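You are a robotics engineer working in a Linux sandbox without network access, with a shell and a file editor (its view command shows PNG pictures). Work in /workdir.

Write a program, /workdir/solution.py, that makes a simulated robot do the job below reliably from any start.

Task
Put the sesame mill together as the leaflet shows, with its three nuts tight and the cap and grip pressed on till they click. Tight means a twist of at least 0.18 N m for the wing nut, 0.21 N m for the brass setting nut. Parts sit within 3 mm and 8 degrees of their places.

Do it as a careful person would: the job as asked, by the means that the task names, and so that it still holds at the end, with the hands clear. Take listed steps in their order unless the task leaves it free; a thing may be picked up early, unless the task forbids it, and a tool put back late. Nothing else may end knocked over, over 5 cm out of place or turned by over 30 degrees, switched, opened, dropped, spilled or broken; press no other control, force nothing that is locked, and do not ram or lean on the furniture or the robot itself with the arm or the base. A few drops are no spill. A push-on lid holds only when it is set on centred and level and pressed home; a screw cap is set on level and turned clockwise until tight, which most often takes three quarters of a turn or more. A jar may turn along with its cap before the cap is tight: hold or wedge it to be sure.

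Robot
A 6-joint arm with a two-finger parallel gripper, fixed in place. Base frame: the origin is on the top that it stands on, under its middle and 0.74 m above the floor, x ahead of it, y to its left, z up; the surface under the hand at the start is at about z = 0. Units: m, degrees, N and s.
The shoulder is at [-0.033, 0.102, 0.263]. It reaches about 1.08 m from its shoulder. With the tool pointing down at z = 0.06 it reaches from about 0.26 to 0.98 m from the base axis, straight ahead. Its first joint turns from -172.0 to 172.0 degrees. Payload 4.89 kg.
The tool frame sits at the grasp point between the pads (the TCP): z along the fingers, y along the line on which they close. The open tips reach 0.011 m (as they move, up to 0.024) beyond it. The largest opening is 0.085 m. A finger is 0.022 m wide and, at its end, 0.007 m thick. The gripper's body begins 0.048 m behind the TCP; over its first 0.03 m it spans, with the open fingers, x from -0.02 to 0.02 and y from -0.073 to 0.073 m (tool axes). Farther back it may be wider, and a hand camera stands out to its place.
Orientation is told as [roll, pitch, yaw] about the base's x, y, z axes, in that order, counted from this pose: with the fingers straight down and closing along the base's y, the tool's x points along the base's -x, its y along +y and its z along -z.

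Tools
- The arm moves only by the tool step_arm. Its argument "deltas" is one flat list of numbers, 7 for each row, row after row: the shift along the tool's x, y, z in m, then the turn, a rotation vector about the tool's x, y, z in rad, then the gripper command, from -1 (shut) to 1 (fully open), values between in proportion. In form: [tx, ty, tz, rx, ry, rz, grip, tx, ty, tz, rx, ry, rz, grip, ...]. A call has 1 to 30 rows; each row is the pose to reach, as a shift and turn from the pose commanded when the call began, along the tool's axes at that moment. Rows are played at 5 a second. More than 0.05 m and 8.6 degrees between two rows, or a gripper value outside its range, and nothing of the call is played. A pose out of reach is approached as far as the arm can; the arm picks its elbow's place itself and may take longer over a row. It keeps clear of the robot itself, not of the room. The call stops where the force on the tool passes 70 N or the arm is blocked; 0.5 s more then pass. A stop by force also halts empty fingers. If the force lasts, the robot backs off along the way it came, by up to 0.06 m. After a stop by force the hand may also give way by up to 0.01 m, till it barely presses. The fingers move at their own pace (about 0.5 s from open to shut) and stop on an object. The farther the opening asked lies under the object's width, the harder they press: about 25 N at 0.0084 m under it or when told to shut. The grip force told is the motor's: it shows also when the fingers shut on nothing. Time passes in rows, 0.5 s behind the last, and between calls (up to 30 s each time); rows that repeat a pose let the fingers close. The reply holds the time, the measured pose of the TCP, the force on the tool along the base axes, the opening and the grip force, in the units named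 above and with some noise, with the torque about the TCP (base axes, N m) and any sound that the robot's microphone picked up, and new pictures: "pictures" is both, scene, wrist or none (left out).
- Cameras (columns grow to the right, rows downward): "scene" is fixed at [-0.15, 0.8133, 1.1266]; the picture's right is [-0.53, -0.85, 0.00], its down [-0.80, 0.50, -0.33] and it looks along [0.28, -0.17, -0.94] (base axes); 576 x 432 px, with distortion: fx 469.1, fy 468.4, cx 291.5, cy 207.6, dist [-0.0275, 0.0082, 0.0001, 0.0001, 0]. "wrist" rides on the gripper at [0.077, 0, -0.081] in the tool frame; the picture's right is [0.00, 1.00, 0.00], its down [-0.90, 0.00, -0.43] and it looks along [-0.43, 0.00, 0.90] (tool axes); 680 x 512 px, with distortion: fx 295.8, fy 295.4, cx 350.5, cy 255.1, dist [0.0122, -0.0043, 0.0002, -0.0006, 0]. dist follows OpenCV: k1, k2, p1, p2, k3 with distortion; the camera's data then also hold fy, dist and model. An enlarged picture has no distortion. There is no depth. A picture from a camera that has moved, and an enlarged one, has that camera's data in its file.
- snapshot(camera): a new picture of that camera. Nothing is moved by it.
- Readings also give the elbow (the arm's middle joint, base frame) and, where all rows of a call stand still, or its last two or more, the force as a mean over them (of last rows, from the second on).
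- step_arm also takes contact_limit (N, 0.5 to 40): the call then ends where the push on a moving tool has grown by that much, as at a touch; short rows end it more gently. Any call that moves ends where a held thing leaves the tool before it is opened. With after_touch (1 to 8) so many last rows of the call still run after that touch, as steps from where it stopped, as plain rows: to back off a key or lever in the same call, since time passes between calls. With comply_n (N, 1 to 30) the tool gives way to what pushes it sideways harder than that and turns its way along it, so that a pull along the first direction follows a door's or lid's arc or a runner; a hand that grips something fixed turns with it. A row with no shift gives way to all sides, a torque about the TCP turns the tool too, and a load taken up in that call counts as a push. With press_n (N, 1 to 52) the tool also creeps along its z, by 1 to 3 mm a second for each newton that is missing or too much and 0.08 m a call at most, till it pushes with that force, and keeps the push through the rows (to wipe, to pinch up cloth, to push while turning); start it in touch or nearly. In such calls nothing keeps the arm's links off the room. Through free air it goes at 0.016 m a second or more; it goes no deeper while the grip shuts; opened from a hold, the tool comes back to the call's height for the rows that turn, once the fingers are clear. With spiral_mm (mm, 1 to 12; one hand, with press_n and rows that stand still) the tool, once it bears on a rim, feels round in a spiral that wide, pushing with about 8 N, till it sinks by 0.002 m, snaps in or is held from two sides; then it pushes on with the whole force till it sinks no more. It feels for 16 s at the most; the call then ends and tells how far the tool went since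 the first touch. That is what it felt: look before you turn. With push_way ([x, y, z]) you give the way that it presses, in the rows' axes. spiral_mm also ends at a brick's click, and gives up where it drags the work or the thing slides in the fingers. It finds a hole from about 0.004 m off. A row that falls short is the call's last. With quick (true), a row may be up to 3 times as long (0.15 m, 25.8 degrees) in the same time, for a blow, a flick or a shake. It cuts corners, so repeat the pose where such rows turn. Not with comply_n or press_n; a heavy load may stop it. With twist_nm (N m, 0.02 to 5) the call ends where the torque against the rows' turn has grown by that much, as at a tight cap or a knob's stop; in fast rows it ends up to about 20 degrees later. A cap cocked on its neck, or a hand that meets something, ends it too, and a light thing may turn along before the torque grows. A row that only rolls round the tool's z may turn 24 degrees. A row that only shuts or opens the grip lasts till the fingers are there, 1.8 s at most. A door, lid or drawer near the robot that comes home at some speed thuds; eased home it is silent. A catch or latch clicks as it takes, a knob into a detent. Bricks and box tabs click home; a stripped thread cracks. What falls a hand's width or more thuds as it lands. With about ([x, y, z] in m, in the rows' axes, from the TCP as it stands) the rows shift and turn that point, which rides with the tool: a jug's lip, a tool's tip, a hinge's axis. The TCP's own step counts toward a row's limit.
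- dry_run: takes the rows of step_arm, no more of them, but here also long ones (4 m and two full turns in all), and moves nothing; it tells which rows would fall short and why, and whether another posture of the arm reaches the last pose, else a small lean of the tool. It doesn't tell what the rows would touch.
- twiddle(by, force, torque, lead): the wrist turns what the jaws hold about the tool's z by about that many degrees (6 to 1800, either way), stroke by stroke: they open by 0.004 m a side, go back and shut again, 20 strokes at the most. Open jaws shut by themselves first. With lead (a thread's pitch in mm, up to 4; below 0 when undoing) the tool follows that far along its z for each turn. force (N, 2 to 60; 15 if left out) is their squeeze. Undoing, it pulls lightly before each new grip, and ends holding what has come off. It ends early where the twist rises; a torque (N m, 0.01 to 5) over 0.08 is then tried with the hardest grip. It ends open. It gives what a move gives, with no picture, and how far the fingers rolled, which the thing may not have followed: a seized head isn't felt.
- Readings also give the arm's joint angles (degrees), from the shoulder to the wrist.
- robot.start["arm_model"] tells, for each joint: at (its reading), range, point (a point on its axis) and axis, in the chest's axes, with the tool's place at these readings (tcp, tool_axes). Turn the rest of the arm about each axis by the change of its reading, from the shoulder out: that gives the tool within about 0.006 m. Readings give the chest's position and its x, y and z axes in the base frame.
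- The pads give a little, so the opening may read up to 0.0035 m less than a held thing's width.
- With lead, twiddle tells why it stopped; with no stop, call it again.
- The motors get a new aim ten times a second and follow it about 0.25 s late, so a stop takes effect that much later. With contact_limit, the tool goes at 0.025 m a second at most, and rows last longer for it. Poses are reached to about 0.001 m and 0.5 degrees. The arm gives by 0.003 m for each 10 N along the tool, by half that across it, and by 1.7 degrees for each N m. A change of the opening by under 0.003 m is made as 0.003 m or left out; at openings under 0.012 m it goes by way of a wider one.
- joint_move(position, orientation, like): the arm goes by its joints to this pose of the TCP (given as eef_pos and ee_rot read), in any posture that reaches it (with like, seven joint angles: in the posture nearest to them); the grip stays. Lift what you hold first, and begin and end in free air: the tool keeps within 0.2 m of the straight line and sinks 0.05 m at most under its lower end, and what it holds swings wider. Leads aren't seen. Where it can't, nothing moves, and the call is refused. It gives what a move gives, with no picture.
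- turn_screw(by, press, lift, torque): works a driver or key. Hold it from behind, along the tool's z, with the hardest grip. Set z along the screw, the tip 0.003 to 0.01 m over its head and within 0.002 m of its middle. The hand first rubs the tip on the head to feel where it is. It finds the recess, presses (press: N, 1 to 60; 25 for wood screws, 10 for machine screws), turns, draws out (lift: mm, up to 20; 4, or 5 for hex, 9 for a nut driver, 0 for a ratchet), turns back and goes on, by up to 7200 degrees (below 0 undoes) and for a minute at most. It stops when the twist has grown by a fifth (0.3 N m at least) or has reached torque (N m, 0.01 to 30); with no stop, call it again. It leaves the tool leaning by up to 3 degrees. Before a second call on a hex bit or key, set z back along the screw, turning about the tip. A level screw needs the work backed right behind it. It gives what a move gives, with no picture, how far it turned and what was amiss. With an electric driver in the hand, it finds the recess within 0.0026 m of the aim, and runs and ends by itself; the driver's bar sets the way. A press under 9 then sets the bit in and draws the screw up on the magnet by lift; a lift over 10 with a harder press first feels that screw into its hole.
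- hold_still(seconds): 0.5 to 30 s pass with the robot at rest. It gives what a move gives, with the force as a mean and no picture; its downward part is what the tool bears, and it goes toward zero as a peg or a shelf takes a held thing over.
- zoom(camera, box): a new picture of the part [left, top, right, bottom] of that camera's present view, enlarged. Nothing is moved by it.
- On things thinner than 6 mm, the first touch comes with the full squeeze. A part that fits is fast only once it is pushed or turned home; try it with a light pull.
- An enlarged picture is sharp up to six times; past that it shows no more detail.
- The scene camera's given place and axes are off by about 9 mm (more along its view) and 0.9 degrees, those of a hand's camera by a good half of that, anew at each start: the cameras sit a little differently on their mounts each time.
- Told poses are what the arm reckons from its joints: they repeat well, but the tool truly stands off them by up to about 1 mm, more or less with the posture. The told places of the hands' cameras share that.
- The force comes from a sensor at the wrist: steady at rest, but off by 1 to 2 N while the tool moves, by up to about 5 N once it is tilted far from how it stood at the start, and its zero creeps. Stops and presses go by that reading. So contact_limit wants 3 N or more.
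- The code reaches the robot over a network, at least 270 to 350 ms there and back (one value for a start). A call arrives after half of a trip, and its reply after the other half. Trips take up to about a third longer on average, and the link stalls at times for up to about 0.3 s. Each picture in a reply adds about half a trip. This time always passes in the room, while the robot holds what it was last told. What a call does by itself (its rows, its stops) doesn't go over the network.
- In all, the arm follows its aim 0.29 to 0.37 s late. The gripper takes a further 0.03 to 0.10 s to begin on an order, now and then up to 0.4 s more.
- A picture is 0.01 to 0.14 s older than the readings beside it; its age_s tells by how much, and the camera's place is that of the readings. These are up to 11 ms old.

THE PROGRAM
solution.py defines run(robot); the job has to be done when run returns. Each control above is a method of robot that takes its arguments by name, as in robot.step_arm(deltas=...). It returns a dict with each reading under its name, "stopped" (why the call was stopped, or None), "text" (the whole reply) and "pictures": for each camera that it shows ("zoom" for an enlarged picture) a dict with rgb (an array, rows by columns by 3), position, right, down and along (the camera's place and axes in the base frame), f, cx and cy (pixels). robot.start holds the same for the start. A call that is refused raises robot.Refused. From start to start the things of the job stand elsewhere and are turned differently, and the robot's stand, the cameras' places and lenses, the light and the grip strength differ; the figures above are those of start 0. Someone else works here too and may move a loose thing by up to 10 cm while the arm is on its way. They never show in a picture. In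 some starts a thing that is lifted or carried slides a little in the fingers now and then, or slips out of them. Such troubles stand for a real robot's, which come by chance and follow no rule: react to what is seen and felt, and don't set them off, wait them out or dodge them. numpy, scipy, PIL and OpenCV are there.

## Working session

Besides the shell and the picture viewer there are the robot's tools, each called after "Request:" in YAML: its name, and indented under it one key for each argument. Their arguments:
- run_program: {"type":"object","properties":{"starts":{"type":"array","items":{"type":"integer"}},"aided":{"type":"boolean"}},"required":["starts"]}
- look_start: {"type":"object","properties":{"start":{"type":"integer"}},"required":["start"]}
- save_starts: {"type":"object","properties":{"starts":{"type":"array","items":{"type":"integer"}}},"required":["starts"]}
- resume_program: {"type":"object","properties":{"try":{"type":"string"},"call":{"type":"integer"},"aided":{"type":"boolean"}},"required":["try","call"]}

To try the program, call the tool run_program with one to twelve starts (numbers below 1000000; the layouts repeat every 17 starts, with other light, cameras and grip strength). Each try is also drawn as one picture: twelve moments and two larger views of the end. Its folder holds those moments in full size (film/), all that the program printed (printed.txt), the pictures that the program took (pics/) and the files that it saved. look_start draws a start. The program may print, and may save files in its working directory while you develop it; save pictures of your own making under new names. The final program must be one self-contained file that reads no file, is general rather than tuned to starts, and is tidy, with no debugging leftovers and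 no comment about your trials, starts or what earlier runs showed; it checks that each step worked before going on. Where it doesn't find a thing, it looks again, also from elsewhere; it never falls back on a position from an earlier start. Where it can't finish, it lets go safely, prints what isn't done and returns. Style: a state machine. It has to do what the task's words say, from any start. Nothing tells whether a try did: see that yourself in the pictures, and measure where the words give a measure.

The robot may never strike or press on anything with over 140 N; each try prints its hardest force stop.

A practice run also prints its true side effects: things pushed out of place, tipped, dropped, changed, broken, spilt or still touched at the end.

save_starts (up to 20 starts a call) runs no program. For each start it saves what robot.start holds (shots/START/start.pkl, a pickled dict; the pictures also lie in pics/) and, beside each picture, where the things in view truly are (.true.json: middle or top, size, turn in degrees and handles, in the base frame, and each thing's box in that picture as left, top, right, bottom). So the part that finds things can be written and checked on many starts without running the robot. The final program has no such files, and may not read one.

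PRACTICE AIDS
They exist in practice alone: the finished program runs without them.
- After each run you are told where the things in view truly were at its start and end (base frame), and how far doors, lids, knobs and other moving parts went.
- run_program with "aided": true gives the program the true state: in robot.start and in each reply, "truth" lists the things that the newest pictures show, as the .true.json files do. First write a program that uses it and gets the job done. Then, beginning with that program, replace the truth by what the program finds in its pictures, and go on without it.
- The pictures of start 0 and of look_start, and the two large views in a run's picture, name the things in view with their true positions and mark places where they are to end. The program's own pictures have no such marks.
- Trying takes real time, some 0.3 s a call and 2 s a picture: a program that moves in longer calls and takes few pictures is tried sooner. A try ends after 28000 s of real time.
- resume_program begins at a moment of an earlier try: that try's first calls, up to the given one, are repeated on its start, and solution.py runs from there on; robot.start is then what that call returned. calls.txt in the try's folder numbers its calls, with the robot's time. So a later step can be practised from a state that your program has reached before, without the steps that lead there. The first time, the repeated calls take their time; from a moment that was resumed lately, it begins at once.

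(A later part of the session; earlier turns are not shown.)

```bash
cd /workdir; cat src/h_job.py; cat dev_base.py; cat sub.py; cat rep.py
```

```text
# ---------------------------------------------------------------- the job

class Job:
    """The state machine: each state is a method that returns the next state, or None at the end."""

    MOST_STEPS = 50  # for one part

    def __init__(self, robot):
        self.refusal = robot.Refused
        self.arm = Arm(robot)
        self.bench = Bench(self.arm, leaflet_order())
        self.hand = Hand(self.arm, self.bench)
        self.part = self.bench.parts[0]
        self.last_seen, self.clicks = None, 0

    def run(self, state=None):
        state = state or self.find_mill
        while state is not None:
            DEBUG_STATE(self, state)
            try:
                state = state()
            except (Setback, self.refusal) as setback:
                print(f'{self.part.name}: {setback}')
                state = self.recover
            self.part.steps += 1
            if self.part.steps > self.MOST_STEPS:
                state = self.give_up()

    def seat(self, part):
        """Where the part belongs; the crank follows the runner's hexagon, and the grip the crank's pin."""
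        seat, poses = self.bench.mill @ part.seat, {other.kind: other.pose for other in self.bench.parts}
        if part.kind == 'crank':
            return seat @ turn(z=wrap(yaw_of(inverse(seat) @ poses['runner']), 60))
        if part.kind == 'grip':
            return upright(*(self.bench.mill[:3, 3] + heading(yaw_of(poses['crank'])) * CRANK_THROW)[:2], seat[2, 3])
        return seat

    def drop_offs(self, hold):
        """The poses in which the hand may let go of the part, if it has it in this hold."""
        part = self.part
        if part.kind == 'drawer':
            return [self.seat(part) @ shift(x=-74 - hold.tool[0, 3])]
        return twins(raised(self.seat(part), part.travel), 0 if part.thread else part.shape.period)

    def find_mill(self):
        self.bench.find_mill()
        return self.survey

    def survey(self):
        self.bench.survey()
        return self.choose

    def choose(self):
        waiting = [part for part in self.bench.parts if not part.done]
        if not waiting:
            return self.finish
        self.part, self.last_seen, self.clicks = waiting[0], None, self.arm.clicks
        if self.part.kind == 'grip':
            return self.measure_crank
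        return self.find if self.part.pose is None else self.take

    def measure_crank(self):
        """The crank droops till its nut is tight, so its pin is measured only now, from above."""
        bench = self.bench
        crank = next(part for part in bench.parts if part.kind == 'crank')
        seat, yaw = bench.mill @ crank.seat, yaw_of(bench.mill)
        self.hand.travel(hand_at(carry(bench.mill, (0, -45, 235)), yaw), opening=FULL_OPENING)
        view = self.arm.look(crank.middle(seat), crank.radius + 8)
        pose, share = fit([view], crank.shape, seat, 1, 30, bench.solids(but=crank))
        DEBUG('crank', crank, view, seat, pose, np.r_[(pose - seat)[:3, 3], yaw_of(inverse(seat) @ pose)], share)
        if share > 0.4:
            crank.pose = pose
        return self.find if self.part.pose is None else self.take

    def find(self):
        """Looks for the part round its last known place, then on its seat, then on the whole table."""
        part, bench = self.part, self.bench
        part.pose, part.mounted, seat = None, False, self.seat(part)
        by_its_seat = self.last_seen is not None and length((self.last_seen - seat[:3, 3])[:2]) < 60
        if self.last_seen is not None and not by_its_seat:
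            bench.search(part, self.last_seen)
        if part.pose is None and bench.off_seat(part, seat) is not None:
            part.mounted = True
            return self.check
        if by_its_seat:
            bench.search(part, self.last_seen)
        if part.pose is None:
            bench.hunt(part, bench.survey(yaw=(40, -40, 90, 0, -90)[part.steps % 5]), bench.mill[:3, 3], 600)
        if part.pose is None:
            raise Setback('it is not to be seen')
        return self.take

    def take(self):
        part, hand = self.part, self.hand
        self.last_seen = part.middle()
        hold = hand.plan_hold(part, self.drop_offs) if tilt_of(part.pose) < 20 else None
        if hold is None:
            return self.stand_up
        hand.hover(part, hold)
        if not self.bench.confirm(part):
            raise Setback('it is no longer where it was')
        hand.grasp(part, hold)
        hand.lift(part)
        return self.put

    def stand_up(self):
        """Moves a part that has fallen over, or that can't be taken for its seat where it is, to a free place."""
        part, hand = self.part, self.hand
        hold = hand.plan_shift(part)
        if hold is None:
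            raise Setback('the fingers have no room round it')
        hand.hover(part, hold)
        hand.grasp(part, hold, slack=hold.width / 8)
        hand.lift(part)
        hand.set_down(part)
        self.last_seen = part.middle()
        return self.find

    def put(self):
        part, hand = self.part, self.hand
        seat, _ = best_seat(self.drop_offs(hand.hold), hand.held, hand.hold.opening, self.bench.cloud(but=part))
        if part.kind == 'drawer':
            hand.bring(part, self.seat(part) @ shift(-106, 0, 20))
            slide_in(hand, seat)
        else:
            hand.bring(part, raised(seat, part.entry + 5 - seat[2, 3]))
            hand.insert(part, seat)
        part.mounted = True
        hand.release(part, 215)
        return self.push if part.kind == 'drawer' else self.check

    def check(self):
        """Looks at the part in the mill, and goes on to what it still needs."""
        part, seat = self.part, self.seat(self.part)
        off = self.bench.off_seat(part, seat)
        if off is None:
            part.mounted, self.last_seen = False, seat[:3, 3]
            raise Setback('it is not in its place')
        if part.kind == 'drawer' and off > 2:
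            return self.push
        if off < part.travel + 3 and not part.fastened:
            return self.tighten if part.thread else self.press_on
        if off > 3 or part.kind == 'disc' and abs(wrap(yaw_of(inverse(seat) @ part.pose), 180)) > 5:
            return self.reseat
        part.done = True
        return self.choose

    def reseat(self):
        """Takes hold of a part that hangs over its seat or stands askew on it, and lowers it again."""
        part, hand = self.part, self.hand
        seat = min(self.drop_offs(part.holds[0]), key=lambda seat: length(turn_vector(inverse(seat) @ part.pose)))
        hold = hand.plan_hold(part, lambda hold: [seat])
        if hold is None:
            raise Setback('the fingers have no room round it')
        hand.hover(part, hold)
        hand.grasp(part, hold)
        over = raised(seat, part.pose[2, 3] + 1.5 - seat[2, 3])
        self.arm.move(over @ inverse(hand.held), step=3, contact_limit=10, rest=1)
        hand.insert(part, seat)
        hand.release(part, 215)
        return self.check

    def push(self):
        push_home(self.hand, self.part)
        return self.check

    def tighten(self):
        part = self.part
        part.fastened = screw(self.hand, part, self.seat(part))
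        if not part.fastened:
            raise Setback('it is not tight yet')
        return self.check

    def press_on(self):
        part = self.part
        press(self.hand, part, self.seat(part))
        part.fastened = self.arm.clicks > self.clicks
        if not part.fastened:
            raise Setback('it has not clicked')
        return self.check

    def free_hand(self):
        """Lets go of a held part where it is safe, and lifts the hand clear."""
        part, hand, arm = self.part, self.hand, self.arm
        arm.wait()
        if hand.holding():
            now = arm.pose @ hand.held
            if now[2, 3] < part.entry - 6 and apart(now, self.seat(part)) < 5:
                part.mounted = True
                hand.release(part, 215)
            else:
                hand.set_down(part)
                self.last_seen = part.middle()
        else:
            if hand.hold is not None:
                self.last_seen, hand.hold = arm.pose[:3, 3], None
            arm.set_opening(min(max(arm.opening, arm.gap + 10), FULL_OPENING))
            arm.move(raised(arm.aim, 15), step=8)
        arm.move(self.bench.rise(), step=25)

    def recover(self):
        self.free_hand()
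        if self.bench.table_tint is None:
            return self.find_mill
        return self.check if self.part.mounted else self.find

    def give_up(self):
        try:
            self.free_hand()
        except (Setback, self.refusal) as setback:
            print(f'The hand could not be cleared: {setback}')
        print('Not done:', ', '.join(part.name for part in self.bench.parts if not part.done))

    def finish(self):
        self.arm.move(self.bench.rise(300), opening=FULL_OPENING)
        print('The mill is together.')


def run(robot):
    Job(robot).run()

import pickle, time, os, json
np.set_printoptions(suppress=True,precision=2,linewidth=250)
KIND={'meal drawer':'drawer','short brass bush':'bush','lower grinding disc':'disc','mill runner':'runner','mill housing':'housing','white spacer':'spacer','wing nut':'wing nut','steel hopper':'hopper','mill crank':'crank','blue collar':'collar','brass setting nut':'nut','axle cap':'cap','crank grip':'grip'}
def true_pose(t):
    k=KIND[t['name']]; c=np.array(t['centre'])*1000; p=upright(c[0],c[1],0,t['yaw'])
    if k=='drawer': p=p@turn(z=90)@shift(x=12)
    if k=='crank': p=p@shift(x=-34.3)
    return k,p
def vdump(v): return dict(rgb=cv2.imencode('.png',v.rgb)[1],gap=v.gap,mount=v.mount,focal=v.focal,centre=v.centre,tool=v.tool)
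LOG=[]; RB=[None]; LF=open('log.txt','w')
def log(*a): print(RB[0].n if RB[0] else '',*a,file=LF,flush=True)
def overlay(view,shape,poses):
    im=view.rgb[...,::-1].copy()
    for po,col in zip(poses,((0,255,255),(255,0,255))):
        p,n=view.edges(shape,po)
        for q in view.project(carry(po,p)): cv2.circle(im,(int(round(q[0])),int(round(q[1]))),1,col,-1)
    return im
def tr(kind):
    return ['%s t%s y%s z%s'%(np.round(np.multiply(t['centre'],1000)).astype(int),t['tilt'],t['yaw'],t['foot_top_z']) for t in RB[0].last if KIND.get(t['name'])==kind]
def DEBUG(tag,part,view,before,after,numbers,share):
    log(' ',tag,part.name,np.round(numbers,2),round(share,2),*(['| est',np.round(part.middle(after),1),'true',*tr(part.kind)] if RB[0].last else []))
    name='d%03d_%s_%s'%(RB[0].n,tag,part.kind.replace(' ',''))
    cv2.imwrite(name+'.jpg',overlay(view,part.shape,(before,after)))
    pickle.dump(dict(view=vdump(view),kind=part.kind,before=before,after=after,tag=tag,truth=RB[0].last,share=share,numbers=numbers),open(name+'.pkl','wb'))
def DEBUG_FOUND(part,found): log('  found',part.name,' '.join('%.2f/%.2f'%(m.merit,m.share)+str(np.round(part.middle(m.pose)))+'t%.0f'%tilt_of(m.pose) for m in found[:3]))
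def extra(text): return [l[:200] for l in text.split('\n') if l.split(':')[0] not in ('time','eef_pos','ee_rot','contact_force','torque','finger_gap','gripper_force','joint angles','elbow','chest position','chest axes','mean force') and not l.startswith('joints allow')]
def DEBUG_NOTE(*a): log(' ',*[extra(x) if isinstance(x,str) and 'eef_pos' in x else x for x in a])
def DEBUG_STATE(job,state):
    log('STATE',state.__name__,job.part.name,'t=%.0f'%job.arm.reply['time'])
    rb=job.arm.robot; job.arm.robot=None; ref=job.refusal; job.refusal=None; rep=job.arm.reply; job.arm.reply={k:v for k,v in rep.items() if k!='pictures'}
    strip=lambda o,no=():{k:v for k,v in vars(o).items() if k not in no}
    d=dict(n=rb.n,state=state.__name__,arm=strip(job.arm),bench=strip(job.bench,('arm','parts')),hand=dict(held=job.hand.held,hold=job.hand.hold and tuple(job.hand.hold)),
           parts=[{k:getattr(p,k) for k in('pose','steps','mounted','fastened','done')} for p in job.bench.parts],part=job.bench.parts.index(job.part),job=strip(job,('arm','bench','hand','part','refusal')))
    os.makedirs('st',exist_ok=True); pickle.dump(d,open('st/%d.pkl'%rb.n,'wb')); job.arm.robot=rb; job.refusal=ref; job.arm.reply=rep
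class Rb:
    def __init__(s,robot,n=0): s.r=robot; s.n=n; s.last=[]; s.f=open('replies.txt','w'); RB[0]=s; s.Refused=robot.Refused
    def __getattr__(s,name):
        a=getattr(s.r,name)
        if not callable(a): return a
        def f(**k):
            s.n+=1; r=a(**k)
            s.f.write('%d %s %s\n   %s\n'%(s.n,name,{x:(y if x!='deltas' else len(y)//7) for x,y in k.items()},r['text'].replace('\n',' | ')[:1100])); s.f.flush()
            if r.get('pictures'): s.last=r.get('truth') or []
            for l in extra(r['text']):
                if name!='dry_run' and name!='zoom' and name!='snapshot' and not l.startswith(('stopped in row',)) or ('stopped' in l and 'as much as was asked' not in l and 'torque grew' not in l): log('    >',name,l)
            return r
        return f
_locate=Bench.locate
def keep(self,tag,views,**k): pickle.dump(dict(views=[vdump(v) for v in views],mill=self.mill,tint=self.table_tint,leaflet=self.leaflet,poses=[p.pose for p in self.parts],truth=RB[0].last,**k),open('%s%03d.pkl'%(tag,RB[0].n),'wb'))
def locate(self,views): keep(self,'plan',views); _locate(self,views)
Bench.locate=locate
_near=Bench.matches_near
def near(self,part,views,middle,*a): keep(self,'near',views,name=part.name,middle=middle,args=a); return _near(self,part,views,middle,*a)
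Bench.matches_near=near
_print=print
def restore(robot,run,n):
    d=pickle.load(open('/workdir/runs/%s/st/%d.pkl'%(run,n),'rb')); rb=Rb(robot,n)
    job=Job.__new__(Job); job.refusal=robot.Refused; job.arm=Arm.__new__(Arm); vars(job.arm).update(d['arm']); job.arm.robot=rb
    job.bench=Bench(job.arm,leaflet_order()); vars(job.bench).update(d['bench']); job.hand=Hand(job.arm,job.bench)
    job.hand.held=d['hand']['held']; job.hand.hold=d['hand']['hold'] and Hold(*d['hand']['hold'])
    for p,v in zip(job.bench.parts,d['parts']): vars(p).update(v)
    job.part=job.bench.parts[d['part']]; vars(job).update(d['job'])
    return job,getattr(job,d['state'])
def run(robot):
    Job(Rb(robot)).run()
def sub(f,a,b):
    s=open(f).read(); assert s.count(a)==1,(f,a,s.count(a)); open(f,'w').write(s.replace(a,b))
def between(f,a,b,new):
    s=open(f).read(); i=s.index(a); j=s.index(b,i) if b else len(s); open(f,'w').write(s[:i]+new+s[j:])
A,B,C,D,E,F,G,H=['src/'+n+'.py' for n in 'a_geom b_vision c_arm d_scene e_parts f_hand g_fit h_job'.split()]
"""compact report of runs: python3 rep.py runs/024_*"""
import sys,re,os,glob
for r in sys.argv[1:]:
    L=open(r+'/log.txt').read().split('\n'); st=sorted(glob.glob(r+'/st/*.pkl'),key=os.path.getmtime)
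    print('==',r,'real %.0f min'%((os.path.getmtime(st[-1])-os.path.getmtime(st[0]))/60))
    rows={}
    for l in L:
        m=re.match(r'(\d+)\s+(confirm|inspect|seated|crank) (.*?) \[(.*?)\] ([\d.]+)',l)
        if m:
            n=[float(x) for x in m[4].split()]; sh=float(m[5]); tag=m[2]
            odd=sh<.58 or (tag=='confirm' and max(abs(n[0]),abs(n[1]))>1.6) or (tag=='inspect' and (abs(n[0])>.85 or abs(n[1])>.7 or abs(n[3])>2)) or (tag=='seated' and abs(n[2])>1.8 and not('nut' in m[3] and 5<n[2]<9.2)) or tag=='crank'
            if odd: print(' ',l[:190])
        elif re.match(r'\d+\s+found',l):
            m=re.search(r' ([\d.]+)/([\d.]+)\[',l)
            if not m or float(m[2])<.64: print(' ',l[:120])
        elif 'tighten' in l and 'STATE' not in l:
            v=[float(x) for x in l[l.index('[')+1:l.index(']')].split()]; print(' ',l[:l.index('[')],len(v),'steps, first peak %.2f, last %.2f'%(max(v[:8]),v[-1]),l[l.index(']')+1:])
        elif 'STATE' in l:
            if re.search('recover|give_up|STATE find ',l): print(' ',l)
        elif l.strip() and not re.search('heard: snap$|the tool went since|sank and bears',l) or 'spiral' in l: print(' ',l[:200])
```

```bash
cd /workdir; python3 rep.py runs/030_start32 runs/030_start36 runs/030_start34 | cut -c1-220
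```

```text
== runs/030_start32 real 32 min
  40   confirm drawer [-0.33 -0.45  0.  ] 0.53 | est [239.8 490.7  17. ] true [241 491  17] t0 y-90.0 z[0.0, 0.034]
  59   seated drawer [-1.8   0.05  0.05 -0.03] 0.52 | est [235.9 600.3  25.1] true [238 600  25] t0 y-90.0 z[0.008, 0.042]
  71   spiral brass bush 42.0 ['the tool went since the first touch: [0.0, -0.0002, 0.0]', 'stopped in row 2: it sank and bears again, or is held from two sides; the commanded pose is now the measured o
  73   spiral brass bush 41.9 ['the tool went since the first touch: [0.0, -0.0001, -0.0001]', 'stopped in row 2: it sank and bears again, or is held from two sides; the commanded pose is now the measur
  75   spiral brass bush 41.8 ['the tool went since the first touch: [0.0, -0.0001, 0.0]', 'stopped in row 2: it sank and bears again, or is held from two sides; the commanded pose is now the measured o
  77   spiral brass bush 41.8 ['the tool went since the first touch: [-0.0001, 0.0, 0.0]', 'stopped in row 2: it sank and bears again, or is held from two sides; the commanded pose is now the measured o
  78 STATE recover brass bush t=196
  82 STATE find brass bush t=203
  156 STATE recover second spacer t=398
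  160 STATE find second spacer t=406
  170   examine second spacer [0.32 0.3 ] 0.75 | est [ 35.4 377.    6. ] true [ 36 377   6] t0 y-101.0 z[0.0, 0.012] [250 536  68] t0 y-31.0 z[0.062, 0.074]
  183   spiral second spacer -0.7 ['the tool went since the first touch: [-0.0003, -0.0011, -0.0005]', 'stopped in row 2: it sank and bears again, or is held from two sides; the commanded pose is now th
  285   tighten first wing nut 13 74.0  10 steps, first peak 0.26, last 0.35  14.1
  384   tighten second wing nut 13 74.3  12 steps, first peak 0.21, last 0.32  13.5
  414   spiral crank -2.7 ['the tool went since the first touch: [-0.0001, -0.0006, -0.0065]', 'stopped in row 2: it sank and bears again, or is held from two sides; the commanded pose is now the measur
  420   seated crank [-0.05 -0.    0.56  0.28] 0.54 | est [250.4 565.3 132.1] true [251 565 132] t4 y-89.0 z[0.117, 0.148]
  502   tighten brass setting nut 8 142.1  6 steps, first peak 0.33, last 0.33  31.2
  530   press axle cap 25 1 175.6
  536   crank crank [ 0.81 -0.    0.   -0.72] 0.71 | est [250.2 566.  134. ] true [250 566 134] t0 y-90.0 z[0.122, 0.146]
  559   press crank grip 11 1 170.2
== runs/030_start36 real 33 min
  45   inspect drawer [-0.05  0.29  0.19 -0.28  0.88] 0.57 | est [131.4 600.4  44.7] true [132 600  45] t0 y-90.0 z[0.028, 0.062]
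  59   seated drawer [-1.42  0.04  0.04 -0.52] 0.56 | est [236.6 600.7  25. ] true [239 600  25] t0 y-90.0 z[0.008, 0.042]
  88   spiral lower disc 1.6 ['the tool went since the first touch: [-0.0007, -0.002, -0.0131]', 'stopped in row 2: it sank and bears again, or is held from two sides; the commanded pose is now the meas
  106   spiral runner 3.3 ['the tool went since the first touch: [0.0003, -0.0008, -0.0004]', 'stopped in row 2: it sank and bears again, or is held from two sides; the commanded pose is now the measure
  109   spiral runner 3.0 ['the tool went since the first touch: [-0.0007, -0.0006, -0.0003]', 'stopped in row 2: it sank and bears again, or is held from two sides; the commanded pose is now the measur
  112   spiral runner 2.5 ['the tool went since the first touch: [-0.0005, -0.0005, -0.0003]', 'stopped in row 2: it sank and bears again, or is held from two sides; the commanded pose is now the measur
  115   spiral runner 2.2 ['the tool went since the first touch: [-0.0003, -0.0004, -0.0003]', 'stopped in row 2: it sank and bears again, or is held from two sides; the commanded pose is now the measur
  116 STATE recover runner t=298
  141 STATE find housing t=352
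  151   examine housing [0.46 0.46] 0.74 | est [ 79.5 829.9  22. ] true [ 80 830  22] t0 y-90.0 z[0.0, 0.044]
  289   tighten first wing nut 13 74.0  9 steps, first peak 0.27, last 0.32  13.700000000000001
  385   tighten second wing nut 13 74.1  9 steps, first peak 0.30, last 0.31  13.700000000000001
  418   spiral crank -3.0 ['the tool went since the first touch: [0.0004, -0.0014, -0.0008]', 'stopped in row 2: it sank and bears again, or is held from two sides; the commanded pose is now the measure
  424   seated crank [ 0.02 -0.3   0.99 -0.74] 0.5 | est [249.8 565.3 132.6] true [251 565 132] t4 y-90.0 z[0.116, 0.148]
  503   tighten brass setting nut 8 142.2  4 steps, first peak 0.34, last 0.34  31.7
  531   press axle cap 24 1 175.5
  537   crank crank [ 1.29 -0.2   0.   -1.25] 0.72 | est [250.6 566.1 134. ] true [250 566 134] t0 y-91.0 z[0.122, 0.146]
  540   confirm crank grip [ 0.1  -1.39  0.  ] 0.55 | est [144.1 374.2  17.5] true [145 375  18] t0 y-77.0 z[0.0, 0.036]
  545   inspect crank grip [-0.27  0.01  0.15 -0.55  0.  ] 0.44 | est [248.3 528.5 168.7] true [249 529 169] t0 y-77.0 z[0.151, 0.187]
  552   seated crank grip [-0.04  0.08  1.16  0.  ] 0.55 | est [248.4 528.7 152.7] true [249 528 153] t0 y-77.0 z[0.135, 0.171]
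  559   press crank grip 16 1 169.7
  562   seated crank grip [-0.11 -0.16  0.22 -0.  ] 0.57 | est [248.3 528.4 151.7] true [250 528 152] t0 y-77.0 z[0.134, 0.17]
== runs/030_start34 real 32 min
  45   inspect drawer [-0.02 -0.05 -0.13  0.57 -0.14] 0.46 | est [132.3 599.5  44.6] true [132 599  41] t2 y-90.0 z[0.021, 0.06]
  120   spiral housing 30.6 ['the tool went since the first touch: [0.0039, -0.0027, -0.0056]', 'stopped in row 2: it sank and bears again, or is held from two sides; the commanded pose is now the measu
  123   spiral housing 2.6 ['the tool went since the first touch: [-0.0069, 0.0019, -0.0286]', 'stopped in row 2: it sank and bears again, or is held from two sides; the commanded pose is now the measur
  126   spiral housing 2.8 ['the tool went since the first touch: [0.0006, 0.0024, -0.0003]']
  129   spiral housing 0.7 ['the tool went since the first touch: [0.0002, 0.0024, -0.0025]']
  143     > step_arm heard: thud
  143     > step_arm stopped in row 9: the held thing left the tool; the commanded pose is now the measured one
  143 STATE recover first spacer t=376
  147 STATE find first spacer t=382
  157   examine first spacer [0.32 0.31] 0.78 | est [210.  434.3   6. ] true [210 434   6] t180 y34.0 z[0.0, 0.012] [258 212   6] t0 y-68.0 z[0.0, 0.012]
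  279   tighten first wing nut 12 74.4  11 steps, first peak 0.07, last 0.04  13.6
  296   tighten first wing nut 14 74.0  8 steps, first peak 0.35, last 0.35  14.0
  308   inspect second wing nut [ 0.97  0.12 -0.09  0.36  3.61] 0.83 | est [250.5 664.4 104.7] true [250 664 105] t0 y-114.0 z[0.095, 0.114] [250 536  83] t0 y-138.0 z[0.074, 0.093]
  397   tighten second wing nut 13 74.3  13 steps, first peak 0.16, last 0.33  14.0
  524   tighten brass setting nut 8 142.6  16 steps, first peak 0.31, last 0.41  31.3
  553   press axle cap 20 1 175.9
  559   crank crank [ 1.12  0.48  0.   -0.32] 0.81 | est [251.5 565.9 134. ] true [251 566 134] t0 y-90.0 z[0.122, 0.146]
  567   inspect crank grip [-0.03  0.02  0.13 -0.57  0.  ] 0.53 | est [250.1 527.9 168.2] true [250 528 169] t0 y-129.0 z[0.151, 0.187]
  581   press crank grip 16 1 169.8
```

```bash
cd /workdir; grep -v "^$" runs/030_start32/log.txt | awk '$1>=60 && $1<=100' | cut -c1-260; echo; grep -v "^$" runs/030_start36/log.txt | awk '$1>=80 && $1<=141' | cut -c1-260; echo; grep -v "^$" runs/030_start34/log.txt | awk '$1>=80 && $1<=136' | cut -c1-260
```

```text
63   confirm brass bush [ 0.3   0.24 -0.  ] 0.64 | est [ 69.9 613.    6.5] true [ 70 613   7] t0 y-60.0 z[0.0, 0.013]
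66 STATE put brass bush t=152
68   inspect brass bush [ 0.05 -0.06 -0.06 -0.72 -0.  ] 0.86 | est [249.9 600.5 180.3] true [250 600 180] t0 y180.0 z[0.174, 0.187]
71     > step_arm the tool went since the first touch: [0.0, -0.0002, 0.0]
71     > step_arm stopped in row 2: it sank and bears again, or is held from two sides; the commanded pose is now the measured one
71   spiral brass bush 42.0 ['the tool went since the first touch: [0.0, -0.0002, 0.0]', 'stopped in row 2: it sank and bears again, or is held from two sides; the commanded pose is now the measured one']
73     > step_arm the tool went since the first touch: [0.0, -0.0001, -0.0001]
73     > step_arm stopped in row 2: it sank and bears again, or is held from two sides; the commanded pose is now the measured one
73   spiral brass bush 41.9 ['the tool went since the first touch: [0.0, -0.0001, -0.0001]', 'stopped in row 2: it sank and bears again, or is held from two sides; the commanded pose is now the measured one']
75     > step_arm the tool went since the first touch: [0.0, -0.0001, 0.0]
75     > step_arm stopped in row 2: it sank and bears again, or is held from two sides; the commanded pose is now the measured one
75   spiral brass bush 41.8 ['the tool went since the first touch: [0.0, -0.0001, 0.0]', 'stopped in row 2: it sank and bears again, or is held from two sides; the commanded pose is now the measured one']
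77     > step_arm the tool went since the first touch: [-0.0001, 0.0, 0.0]
77     > step_arm stopped in row 2: it sank and bears again, or is held from two sides; the commanded pose is now the measured one
77   spiral brass bush 41.8 ['the tool went since the first touch: [-0.0001, 0.0, 0.0]', 'stopped in row 2: it sank and bears again, or is held from two sides; the commanded pose is now the measured one']
78 STATE recover brass bush t=196
82 STATE find brass bush t=203
84   seated brass bush [-0.    0.05 -0.24  0.  ] 0.91 | est [249.7 600.3  60.3] true [250 600  61] t0 y-164.0 z[0.054, 0.067]
84 STATE check brass bush t=207
85   seated brass bush [ 0.    0.04 -0.08 -0.  ] 0.81 | est [249.7 600.3  60.4] true [250 600  61] t0 y-164.0 z[0.054, 0.067]
85 STATE choose brass bush t=207
85 STATE take lower disc t=207
89   confirm lower disc [ 0.38 -0.01 -0.  ] 0.91 | est [108.7 809.6   5.9] true [109 810   6] t0 y-83.0 z[0.0, 0.012]
92 STATE put lower disc t=225
94   inspect lower disc [-0.36 -0.1  -0.04  0.46 -0.23] 0.88 | est [249.3 600.1 179.5] true [250 600 179] t0 y-90.0 z[0.173, 0.185]
99 STATE check lower disc t=244

82 STATE put lower disc t=190
85   inspect lower disc [-0.43  0.07 -0.08  0.11 -0.21] 0.92 | est [250.4 600.4 179.5] true [251 600 179] t0 y90.0 z[0.173, 0.185]
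88     > step_arm the tool went since the first touch: [-0.0007, -0.002, -0.0131]
88     > step_arm stopped in row 2: it sank and bears again, or is held from two sides; the commanded pose is now the measured one
88   spiral lower disc 1.6 ['the tool went since the first touch: [-0.0007, -0.002, -0.0131]', 'stopped in row 2: it sank and bears again, or is held from two sides; the commanded pose is now the measured one']
92 STATE check lower disc t=220
94   seated lower disc [ 0.03 -0.56 -0.07  0.26] 0.8 | est [250.  600.   59.8] true [250 599  60] t0 y87.0 z[0.054, 0.066]
94 STATE choose lower disc t=226
94 STATE take runner t=226
98   confirm runner [ 0.3  -0.63  0.  ] 0.74 | est [151.1 808.3  33.5] true [152 808  33] t0 y-60.0 z[0.0, 0.067]
101 STATE put runner t=249
103   inspect runner [ 0.05 -0.14  0.13  0.57  0.53] 0.69 | est [250.  600.4 207. ] true [250 600 207] t0 y-89.0 z[0.173, 0.241]
106     > step_arm the tool went since the first touch: [0.0003, -0.0008, -0.0004]
106     > step_arm stopped in row 2: it sank and bears again, or is held from two sides; the commanded pose is now the measured one
106   spiral runner 3.3 ['the tool went since the first touch: [0.0003, -0.0008, -0.0004]', 'stopped in row 2: it sank and bears again, or is held from two sides; the commanded pose is now the measured one']
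109     > step_arm the tool went since the first touch: [-0.0007, -0.0006, -0.0003]
109     > step_arm stopped in row 2: it sank and bears again, or is held from two sides; the commanded pose is now the measured one
109   spiral runner 3.0 ['the tool went since the first touch: [-0.0007, -0.0006, -0.0003]', 'stopped in row 2: it sank and bears again, or is held from two sides; the commanded pose is now the measured one']
112     > step_arm the tool went since the first touch: [-0.0005, -0.0005, -0.0003]
112     > step_arm stopped in row 2: it sank and bears again, or is held from two sides; the commanded pose is now the measured one
112   spiral runner 2.5 ['the tool went since the first touch: [-0.0005, -0.0005, -0.0003]', 'stopped in row 2: it sank and bears again, or is held from two sides; the commanded pose is now the measured one']
115     > step_arm the tool went since the first touch: [-0.0003, -0.0004, -0.0003]
115     > step_arm stopped in row 2: it sank and bears again, or is held from two sides; the commanded pose is now the measured one
115   spiral runner 2.2 ['the tool went since the first touch: [-0.0003, -0.0004, -0.0003]', 'stopped in row 2: it sank and bears again, or is held from two sides; the commanded pose is now the measured one']
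116 STATE recover runner t=298
121 STATE check runner t=305
123   seated runner [-0.27 -0.35 -0.03 -0.66] 0.62 | est [249.7 600.2 100.5] true [250 600 100] t0 y-90.0 z[0.067, 0.134]
123 STATE choose runner t=309
123 STATE take housing t=309
126 STATE stand_up housing t=309
141 STATE find housing t=352

82 STATE put lower disc t=181
85   inspect lower disc [ 0.06  0.28 -0.21  0.29 -0.2 ] 0.93 | est [250.6 599.5 179.2] true [251 600 179] t0 y90.0 z[0.173, 0.185]
90 STATE check lower disc t=203
92   seated lower disc [0.03 0.48 0.03 0.27] 0.84 | est [250.6 600.1  59.9] true [251 600  60] t0 y90.0 z[0.054, 0.066]
92 STATE choose lower disc t=209
92 STATE take runner t=209
95   confirm runner [-0.03  0.05  0.  ] 0.76 | est [ 85.1 807.1  33.5] true [ 85 807  33] t0 y-94.0 z[0.0, 0.067]
98 STATE put runner t=230
100   inspect runner [0.54 0.11 0.17 0.67 0.05] 0.75 | est [250.7 599.5 207.2] true [251 600 207] t0 y-149.0 z[0.174, 0.241]
105 STATE check runner t=247
107   seated runner [-0.18  0.29  0.52  0.36] 0.8 | est [250.3 600.  101. ] true [251 600 100] t0 y-149.0 z[0.067, 0.134]
107 STATE choose runner t=250
107 STATE take housing t=250
111   confirm housing [ 0.61 -0.13  0.  ] 0.82 | est [401.9 924.1  22. ] true [401 924  22] t0 y-124.0 z[0.0, 0.044]
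114 STATE put housing t=272
117   inspect housing [ 0.02 -0.01  0.05 -0.51  0.7 ] 0.67 | est [250.2 599.7 195.7] true [250 600 195] t0 y87.0 z[0.173, 0.217]
120     > step_arm the tool went since the first touch: [0.0039, -0.0027, -0.0056]
120     > step_arm stopped in row 2: it sank and bears again, or is held from two sides; the commanded pose is now the measured one
120   spiral housing 30.6 ['the tool went since the first touch: [0.0039, -0.0027, -0.0056]', 'stopped in row 2: it sank and bears again, or is held from two sides; the commanded pose is now the measured one']
123     > step_arm the tool went since the first touch: [-0.0069, 0.0019, -0.0286]
123     > step_arm stopped in row 2: it sank and bears again, or is held from two sides; the commanded pose is now the measured one
123   spiral housing 2.6 ['the tool went since the first touch: [-0.0069, 0.0019, -0.0286]', 'stopped in row 2: it sank and bears again, or is held from two sides; the commanded pose is now the measured one']
126     > step_arm the tool went since the first touch: [0.0006, 0.0024, -0.0003]
126   spiral housing 2.8 ['the tool went since the first touch: [0.0006, 0.0024, -0.0003]']
129     > step_arm the tool went since the first touch: [0.0002, 0.0024, -0.0025]
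129   spiral housing 0.7 ['the tool went since the first touch: [0.0002, 0.0024, -0.0025]']
133 STATE check housing t=352
135   seated housing [ 0.    0.43  0.5  -0.3 ] 0.58 | est [250.5 600.1  76.5] true [250 600  76] t0 y90.0 z[0.054, 0.098]
135 STATE choose housing t=358
135 STATE take first spacer t=358
```

```bash
cd /workdir; python3 jt.py runs/030_start32 66 84 2>/dev/null | cut -c1-260 || true; cat jt.py; echo; python3 jt.py 030_start32 66 84 | cut -c1-260
```

```text
66 step_arm {'deltas': 4} | [0.0609, 0.6149, 0.0443] [-0.1, 29.9, 165.1] 0.0156 [88.4, 43.8, 0.0, 96.8, 133.2, 119.0, -74.9] joints allow a turn about the tool's z of: [250.0, -100.0]
67 step_arm {'deltas': 28} | [0.2561, 0.6068, 0.2027] [0.0, 29.8, 45.2] 0.0156 [57.6, 40.4, 0.0, 68.1, 79.4, 83.9, 10.8] joints allow a turn about the tool's z of: [160.0, -180.0]
68 zoom {'camera': 'wrist', 'box': [285, 274, 408, 367]} | 5.52 times; it has an f, cx and cy of its own
69 step_arm {'deltas': 3} | [0.2562, 0.607, 0.2026] [-0.2, 30.8, 45.1] 0.0156 [57.6, 41.2, 0.0, 67.0, 77.9, 83.9, 10.8] joints allow a turn about the tool's z of: [160.0, -180.0]
70 step_arm {'deltas': 26, 'contact_limit': 10} | [0.2565, 0.6067, 0.1248] [-0.2, 31.0, 45.1] 0.0081 [57.5, 45.6, 0.0, 71.3, 86.5, 83.8, 10.7] joints allow a turn about the tool's z of: [160.0, -180.0] stopped in row 19: the force on the tool changed by as muc
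71 step_arm {'deltas': 2, 'press_n': 8, 'spiral_mm': 3, 'pus | [0.2565, 0.6063, 0.1248] [0.4, 30.3, 45.2] 0.0081 [57.4, 45.0, 0.0, 72.4, 87.7, 83.6, 10.6] joints allow a turn about the tool's z of: [160.0, -180.0] the tool went since the first touch: [0.0, -0.
72 step_arm {'deltas': 10, 'contact_limit': 10} | [0.2565, 0.6064, 0.1248] [0.2, 30.5, 45.2] 0.0081 [57.4, 45.2, 0.0, 72.0, 87.3, 83.6, 10.6] joints allow a turn about the tool's z of: [160.0, -180.0] stopped in row 3: the force on the tool changed by as much 
73 step_arm {'deltas': 2, 'press_n': 8, 'spiral_mm': 3, 'pus | [0.2565, 0.6063, 0.1247] [0.5, 30.3, 45.2] 0.0081 [57.4, 45.0, 0.0, 72.4, 87.8, 83.4, 10.5] joints allow a turn about the tool's z of: [160.0, -180.0] the tool went since the first touch: [0.0, -0.
74 step_arm {'deltas': 10, 'contact_limit': 10} | [0.2565, 0.6064, 0.1247] [0.4, 30.5, 45.2] 0.0081 [57.4, 45.1, 0.0, 72.2, 87.5, 83.4, 10.5] joints allow a turn about the tool's z of: [160.0, -180.0] stopped in row 3: the force on the tool changed by as much 
75 step_arm {'deltas': 2, 'press_n': 8, 'spiral_mm': 3, 'pus | [0.2565, 0.6063, 0.1246] [0.6, 30.3, 45.2] 0.0081 [57.3, 45.0, 0.0, 72.5, 87.8, 83.3, 10.6] joints allow a turn about the tool's z of: [160.0, -180.0] the tool went since the first touch: [0.0, -0.
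76 step_arm {'deltas': 10, 'contact_limit': 10} | [0.2565, 0.6064, 0.1246] [0.5, 30.5, 45.2] 0.0081 [57.4, 45.2, 0.0, 72.2, 87.4, 83.4, 10.5] joints allow a turn about the tool's z of: [160.0, -180.0] stopped in row 3: the force on the tool changed by as much 
77 step_arm {'deltas': 2, 'press_n': 8, 'spiral_mm': 3, 'pus | [0.2564, 0.6063, 0.1246] [0.6, 30.1, 46.1] 0.0081 [57.5, 45.0, 0.0, 72.4, 87.9, 83.7, 9.9] joints allow a turn about the tool's z of: [160.0, -180.0] the tool went since the first touch: [-0.0001, 
78 step_arm {'deltas': 10, 'contact_limit': 10} | [0.2564, 0.6064, 0.1245] [0.5, 30.4, 46.1] 0.0081 [57.5, 45.1, 0.0, 72.2, 87.5, 83.7, 9.9] joints allow a turn about the tool's z of: [160.0, -180.0] stopped in row 3: the force on the tool changed by as much a
79 hold_still {'seconds': 0.5} | [0.2564, 0.6064, 0.1246] [0.5, 30.2, 46.0] 0.0081 [57.5, 45.1, 0.0, 72.3, 87.7, 83.8, 10.0]
80 step_arm {'deltas': 2} | [0.2564, 0.6064, 0.1245] [0.5, 30.2, 46.0] 0.0177 [57.5, 45.1, 0.0, 72.3, 87.7, 83.8, 10.0] joints allow a turn about the tool's z of: [160.0, -180.0]
81 step_arm {'deltas': 2} | [0.2563, 0.6063, 0.1396] [0.5, 30.2, 46.0] 0.0177 [57.5, 44.1, 0.0, 71.6, 86.1, 83.8, 10.0] joints allow a turn about the tool's z of: [160.0, -180.0]
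82 step_arm {'deltas': 5} | [0.2562, 0.6064, 0.2499] [0.5, 30.1, 46.0] 0.0177 [57.5, 38.8, 0.0, 63.9, 73.1, 83.8, 10.0] joints allow a turn about the tool's z of: [160.0, -180.0]
83 step_arm {'deltas': 13} | [0.1398, 0.6001, 0.2154] [-0.1, -24.9, 0.1] 0.0849 [79.2, 23.1, 0.0, 102.4, 130.4, 114.4, 78.0] joints allow a turn about the tool's z of: [90.0, -250.0]
84 zoom {'camera': 'wrist', 'box': [292, 204, 406, 290]} | 5.97 times; it has an f, cx and cy of its own
import sys,re
L=open(sys.argv[1]+'/replies.txt').read().split('\n'); a,b=int(sys.argv[2]),int(sys.argv[3])
for i in range(0,len(L)-1,2):
    n=int(L[i].split()[0])
    if a<=n<=b:
        f=L[i+1].strip().split(' | '); keep=[x for x in f if x.split(':')[0] in('eef_pos','ee_rot','joint angles','finger_gap') or x.split(':')[0] not in ('time','contact_force','torque','gripper_force','elbow','chest position','chest axes','mean force')]
        print(L[i][:60],'|',' '.join(x.split(': ',1)[-1] if x.split(':')[0] in('eef_pos','ee_rot','joint angles','finger_gap') else x[:170] for x in keep))
Traceback (most recent call last):
  File "/workdir/jt.py", line 2, in <module>
    L=open(sys.argv[1]+'/replies.txt').read().split('\n'); a,b=int(sys.argv[2]),int(sys.argv[3])
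      ~~~~^^^^^^^^^^^^^^^^^^^^^^^^^^^^
FileNotFoundError: [Errno 2] No such file or directory: '030_start32/replies.txt'
```

```bash
cd /workdir; grep -n -E "examine|found" runs/030_start*/log.txt | grep -v -E ":[0-9]+:2[0-9] |:[0-9]+:3[0-9] " | cut -c1-230 | tail -70
```

```text
runs/030_start0/log.txt:3:56   found housing 0.59/0.79[399. 925.  22.]t0 0.12/0.39[391. 919.  22.]t0
runs/030_start0/log.txt:4:56   found drawer 0.56/0.77[304. 437.  17.]t0 0.39/0.66[327. 444.  17.]t0
runs/030_start0/log.txt:5:56   found hopper 0.54/0.69[228. 732.  16.]t0 0.06/0.24[220. 732.  16.]t0 0.04/0.21[221. 727.  16.]t0
runs/030_start0/log.txt:6:56   found runner 0.61/0.76[ 83. 807.  34.]t0 0.20/0.53[ 81. 899.  34.]t0 0.12/0.35[ 85. 810.  34.]t0
runs/030_start0/log.txt:7:56   found crank 0.54/0.76[362. 323.  12.]t0
runs/030_start0/log.txt:8:56   found lower disc 0.55/0.77[ 81. 899.   6.]t0
runs/030_start0/log.txt:9:56   found crank grip 0.52/0.79[ 10. 450.  17.]t0
runs/030_start0/log.txt:10:56   found brass setting nut 0.67/0.85[136. 476.   7.]t0
runs/030_start0/log.txt:11:56   found first wing nut 0.44/0.71[ 87. 445.   9.]t0 0.34/0.69[296. 281.   9.]t0 0.19/0.45[165. 294.   9.]t0
runs/030_start0/log.txt:12:56   found second wing nut 0.34/0.69[296. 281.   9.]t0 0.19/0.45[165. 294.   9.]t0 0.13/0.39[256. 212.   9.]t0
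runs/030_start0/log.txt:13:56   found blue collar 0.82/0.91[101. 384.   4.]t0
runs/030_start0/log.txt:14:56   found axle cap 0.52/0.68[213. 323.   8.]t0
runs/030_start0/log.txt:15:56   found brass bush 0.70/0.83[ 73. 712.   7.]t0
runs/030_start0/log.txt:16:56   found first spacer 0.54/0.69[257. 212.   6.]t0 0.51/0.67[166. 293.   6.]t0
runs/030_start0/log.txt:17:56   found second spacer 0.51/0.67[166. 293.   6.]t0
runs/030_start0/log.txt:23:68   found drawer 0.61/0.83[369. 431.  17.]t0 0.40/0.66[369. 431.  17.]t180 0.38/0.71[392. 438.  17.]t0
runs/030_start0/log.txt:24:74   found drawer 0.29/0.50[370. 431.  17.]t0 0.28/0.58[370. 430.  17.]t180 0.08/0.33[373. 422.  26.]t90
runs/030_start0/log.txt:25:74   examine drawer [0.29 0.36] 0.5 | est [369.9 430.6  17. ] true [371 430  17] t0 y-72.0 z[0.0, 0.034]
runs/030_start16/log.txt:59:135   found first spacer 0.56/0.72[115. 207.   6.]t0 0.18/0.47[116. 206.   8.]t90 0.18/0.48[115. 208.   8.]t90
runs/030_start16/log.txt:60:141   found first spacer 0.19/0.47[116. 207.   6.]t0 0.07/0.36[115. 207.   8.]t90 0.06/0.34[118. 207.   8.]t90
runs/030_start16/log.txt:61:141   examine first spacer [0.19 0.35] 0.66 | est [114.6 208.5   9.3] true [115 208   6] t0 y-67.0 z[0.0, 0.012] [262 282   6] t0 y-96.0 z[0.0, 0.012]
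runs/030_start30/log.txt:52:120   found housing 0.67/0.86[ 228. 1014.   22.]t0 0.14/0.39[ 226. 1014.   31.]t137 0.11/0.44[219. 959.  36.]t90
runs/030_start30/log.txt:53:127   found housing 0.48/0.73[ 227. 1015.   22.]t0 0.03/0.23[ 227. 1015.   22.]t180
runs/030_start30/log.txt:54:127   examine housing [0.48 0.49] 0.73 | est [ 227.  1015.1   22. ] true [ 227 1015   22] t0 y-91.0 z[0.0, 0.044]
runs/030_start30/log.txt:58:143   found housing 0.66/0.84[ 81. 830.  22.]t0 0.11/0.34[ 83. 831.  22.]t180 0.09/0.41[198. 671.  85.]t137
runs/030_start30/log.txt:59:149   found housing 0.49/0.76[ 81. 830.  22.]t0 0.04/0.24[ 85. 829.  22.]t180
runs/030_start30/log.txt:60:149   examine housing [0.49 0.5 ] 0.76 | est [ 80.6 830.   22. ] true [ 80 830  22] t0 y-120.0 z[0.0, 0.044]
runs/030_start30/log.txt:67:164   found housing 0.67/0.87[ 79. 830.  22.]t0 0.14/0.39[ 81. 830.  22.]t180 0.06/0.35[237. 674.  85.]t137
runs/030_start30/log.txt:68:170   found housing 0.48/0.74[ 79. 830.  22.]t0
runs/030_start30/log.txt:69:170   examine housing [0.48 0.52] 0.74 | est [ 79.2 829.8  22. ] true [ 79 830  22] t0 y-124.0 z[0.0, 0.044]
runs/030_start30/log.txt:120:461   found hopper 0.82/0.95[137. 801.  16.]t0 0.14/0.46[197. 643.  38.]t58 0.10/0.34[295. 654.  24.]t180
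runs/030_start30/log.txt:121:467   found hopper 0.63/0.84[137. 801.  16.]t0 0.02/0.17[157. 802.  30.]t58 0.02/0.14[115. 796.  16.]t180
runs/030_start30/log.txt:122:467   examine hopper [0.63 0.63] 0.84 | est [136.8 800.8  16. ] true [137 801  16] t0 y122.0 z[0.0, 0.032]
runs/030_start32/log.txt:81:164   found second spacer 0.66/0.74[ 35. 377.   6.]t0 0.18/0.50[ 35. 375.   8.]t90 0.18/0.46[ 36. 377.   8.]t90
runs/030_start32/log.txt:82:170   found second spacer 0.32/0.75[ 35. 377.   6.]t0 0.06/0.46[ 36. 379.   8.]t90 0.05/0.48[ 38. 377.   8.]t90
runs/030_start32/log.txt:83:170   examine second spacer [0.32 0.3 ] 0.75 | est [ 35.4 377.    6. ] true [ 36 377   6] t0 y-101.0 z[0.0, 0.012] [250 536  68] t0 y-31.0 z[0.062, 0.074]
runs/030_start33/log.txt:3:56   found housing 0.71/0.89[319. 945.  22.]t0
runs/030_start33/log.txt:4:56   found drawer 0.67/0.83[367. 498.  17.]t0 0.43/0.70[390. 493.  17.]t0
runs/030_start33/log.txt:5:56   found hopper 0.90/0.99[283. 750.  16.]t0 0.08/0.25[285. 756.  16.]t0 0.07/0.23[277. 750.  16.]t0
runs/030_start33/log.txt:6:56   found runner 0.69/0.85[ 43. 724.  33.]t0 0.11/0.34[ 45. 726.  33.]t0
runs/030_start33/log.txt:7:56   found crank 0.67/0.85[278. 357.  12.]t0
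runs/030_start33/log.txt:8:56   found lower disc 0.67/0.87[ 71. 863.   6.]t0
runs/030_start33/log.txt:9:56   found crank grip 0.51/0.81[183. 520.  18.]t0
runs/030_start33/log.txt:10:56   found brass setting nut 0.80/0.93[ 73. 579.   7.]t0
runs/030_start33/log.txt:11:56   found first wing nut 0.52/0.85[244. 475.  10.]t0 0.51/0.79[103. 282.   9.]t0 0.18/0.43[261. 280.  10.]t0
runs/030_start33/log.txt:12:56   found second wing nut 0.51/0.79[103. 282.   9.]t0 0.18/0.43[261. 280.  10.]t0 0.16/0.39[206. 239.  10.]t0
runs/030_start33/log.txt:13:56   found blue collar 0.85/0.93[ 40. 344.   4.]t0
runs/030_start33/log.txt:14:56   found axle cap 0.66/0.89[162. 291.   8.]t0 0.16/0.48[159. 296.   8.]t0
runs/030_start33/log.txt:15:56   found brass bush 0.69/0.88[189. 686.   7.]t0
runs/030_start33/log.txt:16:56   found first spacer 0.76/0.92[262. 281.   6.]t0 0.71/0.88[204. 239.   6.]t0
runs/030_start33/log.txt:17:56   found second spacer 0.71/0.88[204. 239.   6.]t0
runs/030_start34/log.txt:72:151   found first spacer 0.78/0.90[210. 433.   6.]t0 0.29/0.70[136. 543.  16.]t90 0.24/0.57[210. 433.   8.]t90
runs/030_start34/log.txt:73:157   found first spacer 0.32/0.78[210. 434.   6.]t0 0.05/0.39[211. 433.   8.]t90 0.03/0.32[209. 434.   8.]t90
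runs/030_start34/log.txt:74:157   examine first spacer [0.32 0.31] 0.78 | est [210.  434.3   6. ] true [210 434   6] t180 y34.0 z[0.0, 0.012] [258 212   6] t0 y-68.0 z[0.0, 0.012]
runs/030_start36/log.txt:67:145   found housing 0.63/0.82[ 80. 830.  22.]t0 0.14/0.40[ 82. 831.  22.]t180 0.05/0.38[202. 677.  85.]t137
runs/030_start36/log.txt:68:151   found housing 0.46/0.74[ 80. 830.  22.]t0 0.05/0.31[ 83. 834.  22.]t180 0.04/0.32[ 73. 830.  35.]t90
runs/030_start36/log.txt:69:151   examine housing [0.46 0.46] 0.74 | est [ 79.5 829.9  22. ] true [ 80 830  22] t0 y-90.0 z[0.0, 0.044]
runs/030_start5/log.txt:38:89   found lower disc 0.63/0.85[185. 804.   6.]t0 0.49/0.72[185. 804.   6.]t180 0.13/0.52[173. 825.  28.]t90
runs/030_start5/log.txt:39:96   found lower disc 0.60/0.86[185. 804.   6.]t0 0.43/0.77[185. 804.   6.]t180 0.04/0.30[186. 802.  25.]t90
runs/030_start5/log.txt:40:96   examine lower disc [0.6 0.6] 0.86 | est [185.1 804.3   5.9] true [185 805   6] t0 y-59.0 z[0.0, 0.012]
runs/030_start5/log.txt:54:126   found runner 0.49/0.75[ 69. 824.  34.]t0 0.48/0.75[ 69. 824.  34.]t0 0.33/0.61[ 70. 826.  34.]t0
runs/030_start5/log.txt:55:132   found runner 0.45/0.66[ 69. 824.  34.]t0
runs/030_start5/log.txt:56:132   examine runner [0.45 0.45] 0.66 | est [ 69.5 824.4  33.5] true [ 69 825  33] t0 y-81.0 z[0.0, 0.067]
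runs/030_start5/log.txt:116:418   found hopper 0.74/0.91[384. 657.  16.]t0 0.27/0.48[385. 653.  16.]t0 0.23/0.47[275. 558.  24.]t0
runs/030_start5/log.txt:117:424   found hopper 0.53/0.73[384. 657.  16.]t0 0.02/0.14[403. 658.  30.]t58 0.01/0.12[386. 661.  16.]t180
runs/030_start5/log.txt:118:424   examine hopper [0.53 0.58] 0.73 | est [383.8 657.1  16. ] true [384 658  16] t0 y-71.0 z[0.0, 0.032]
```

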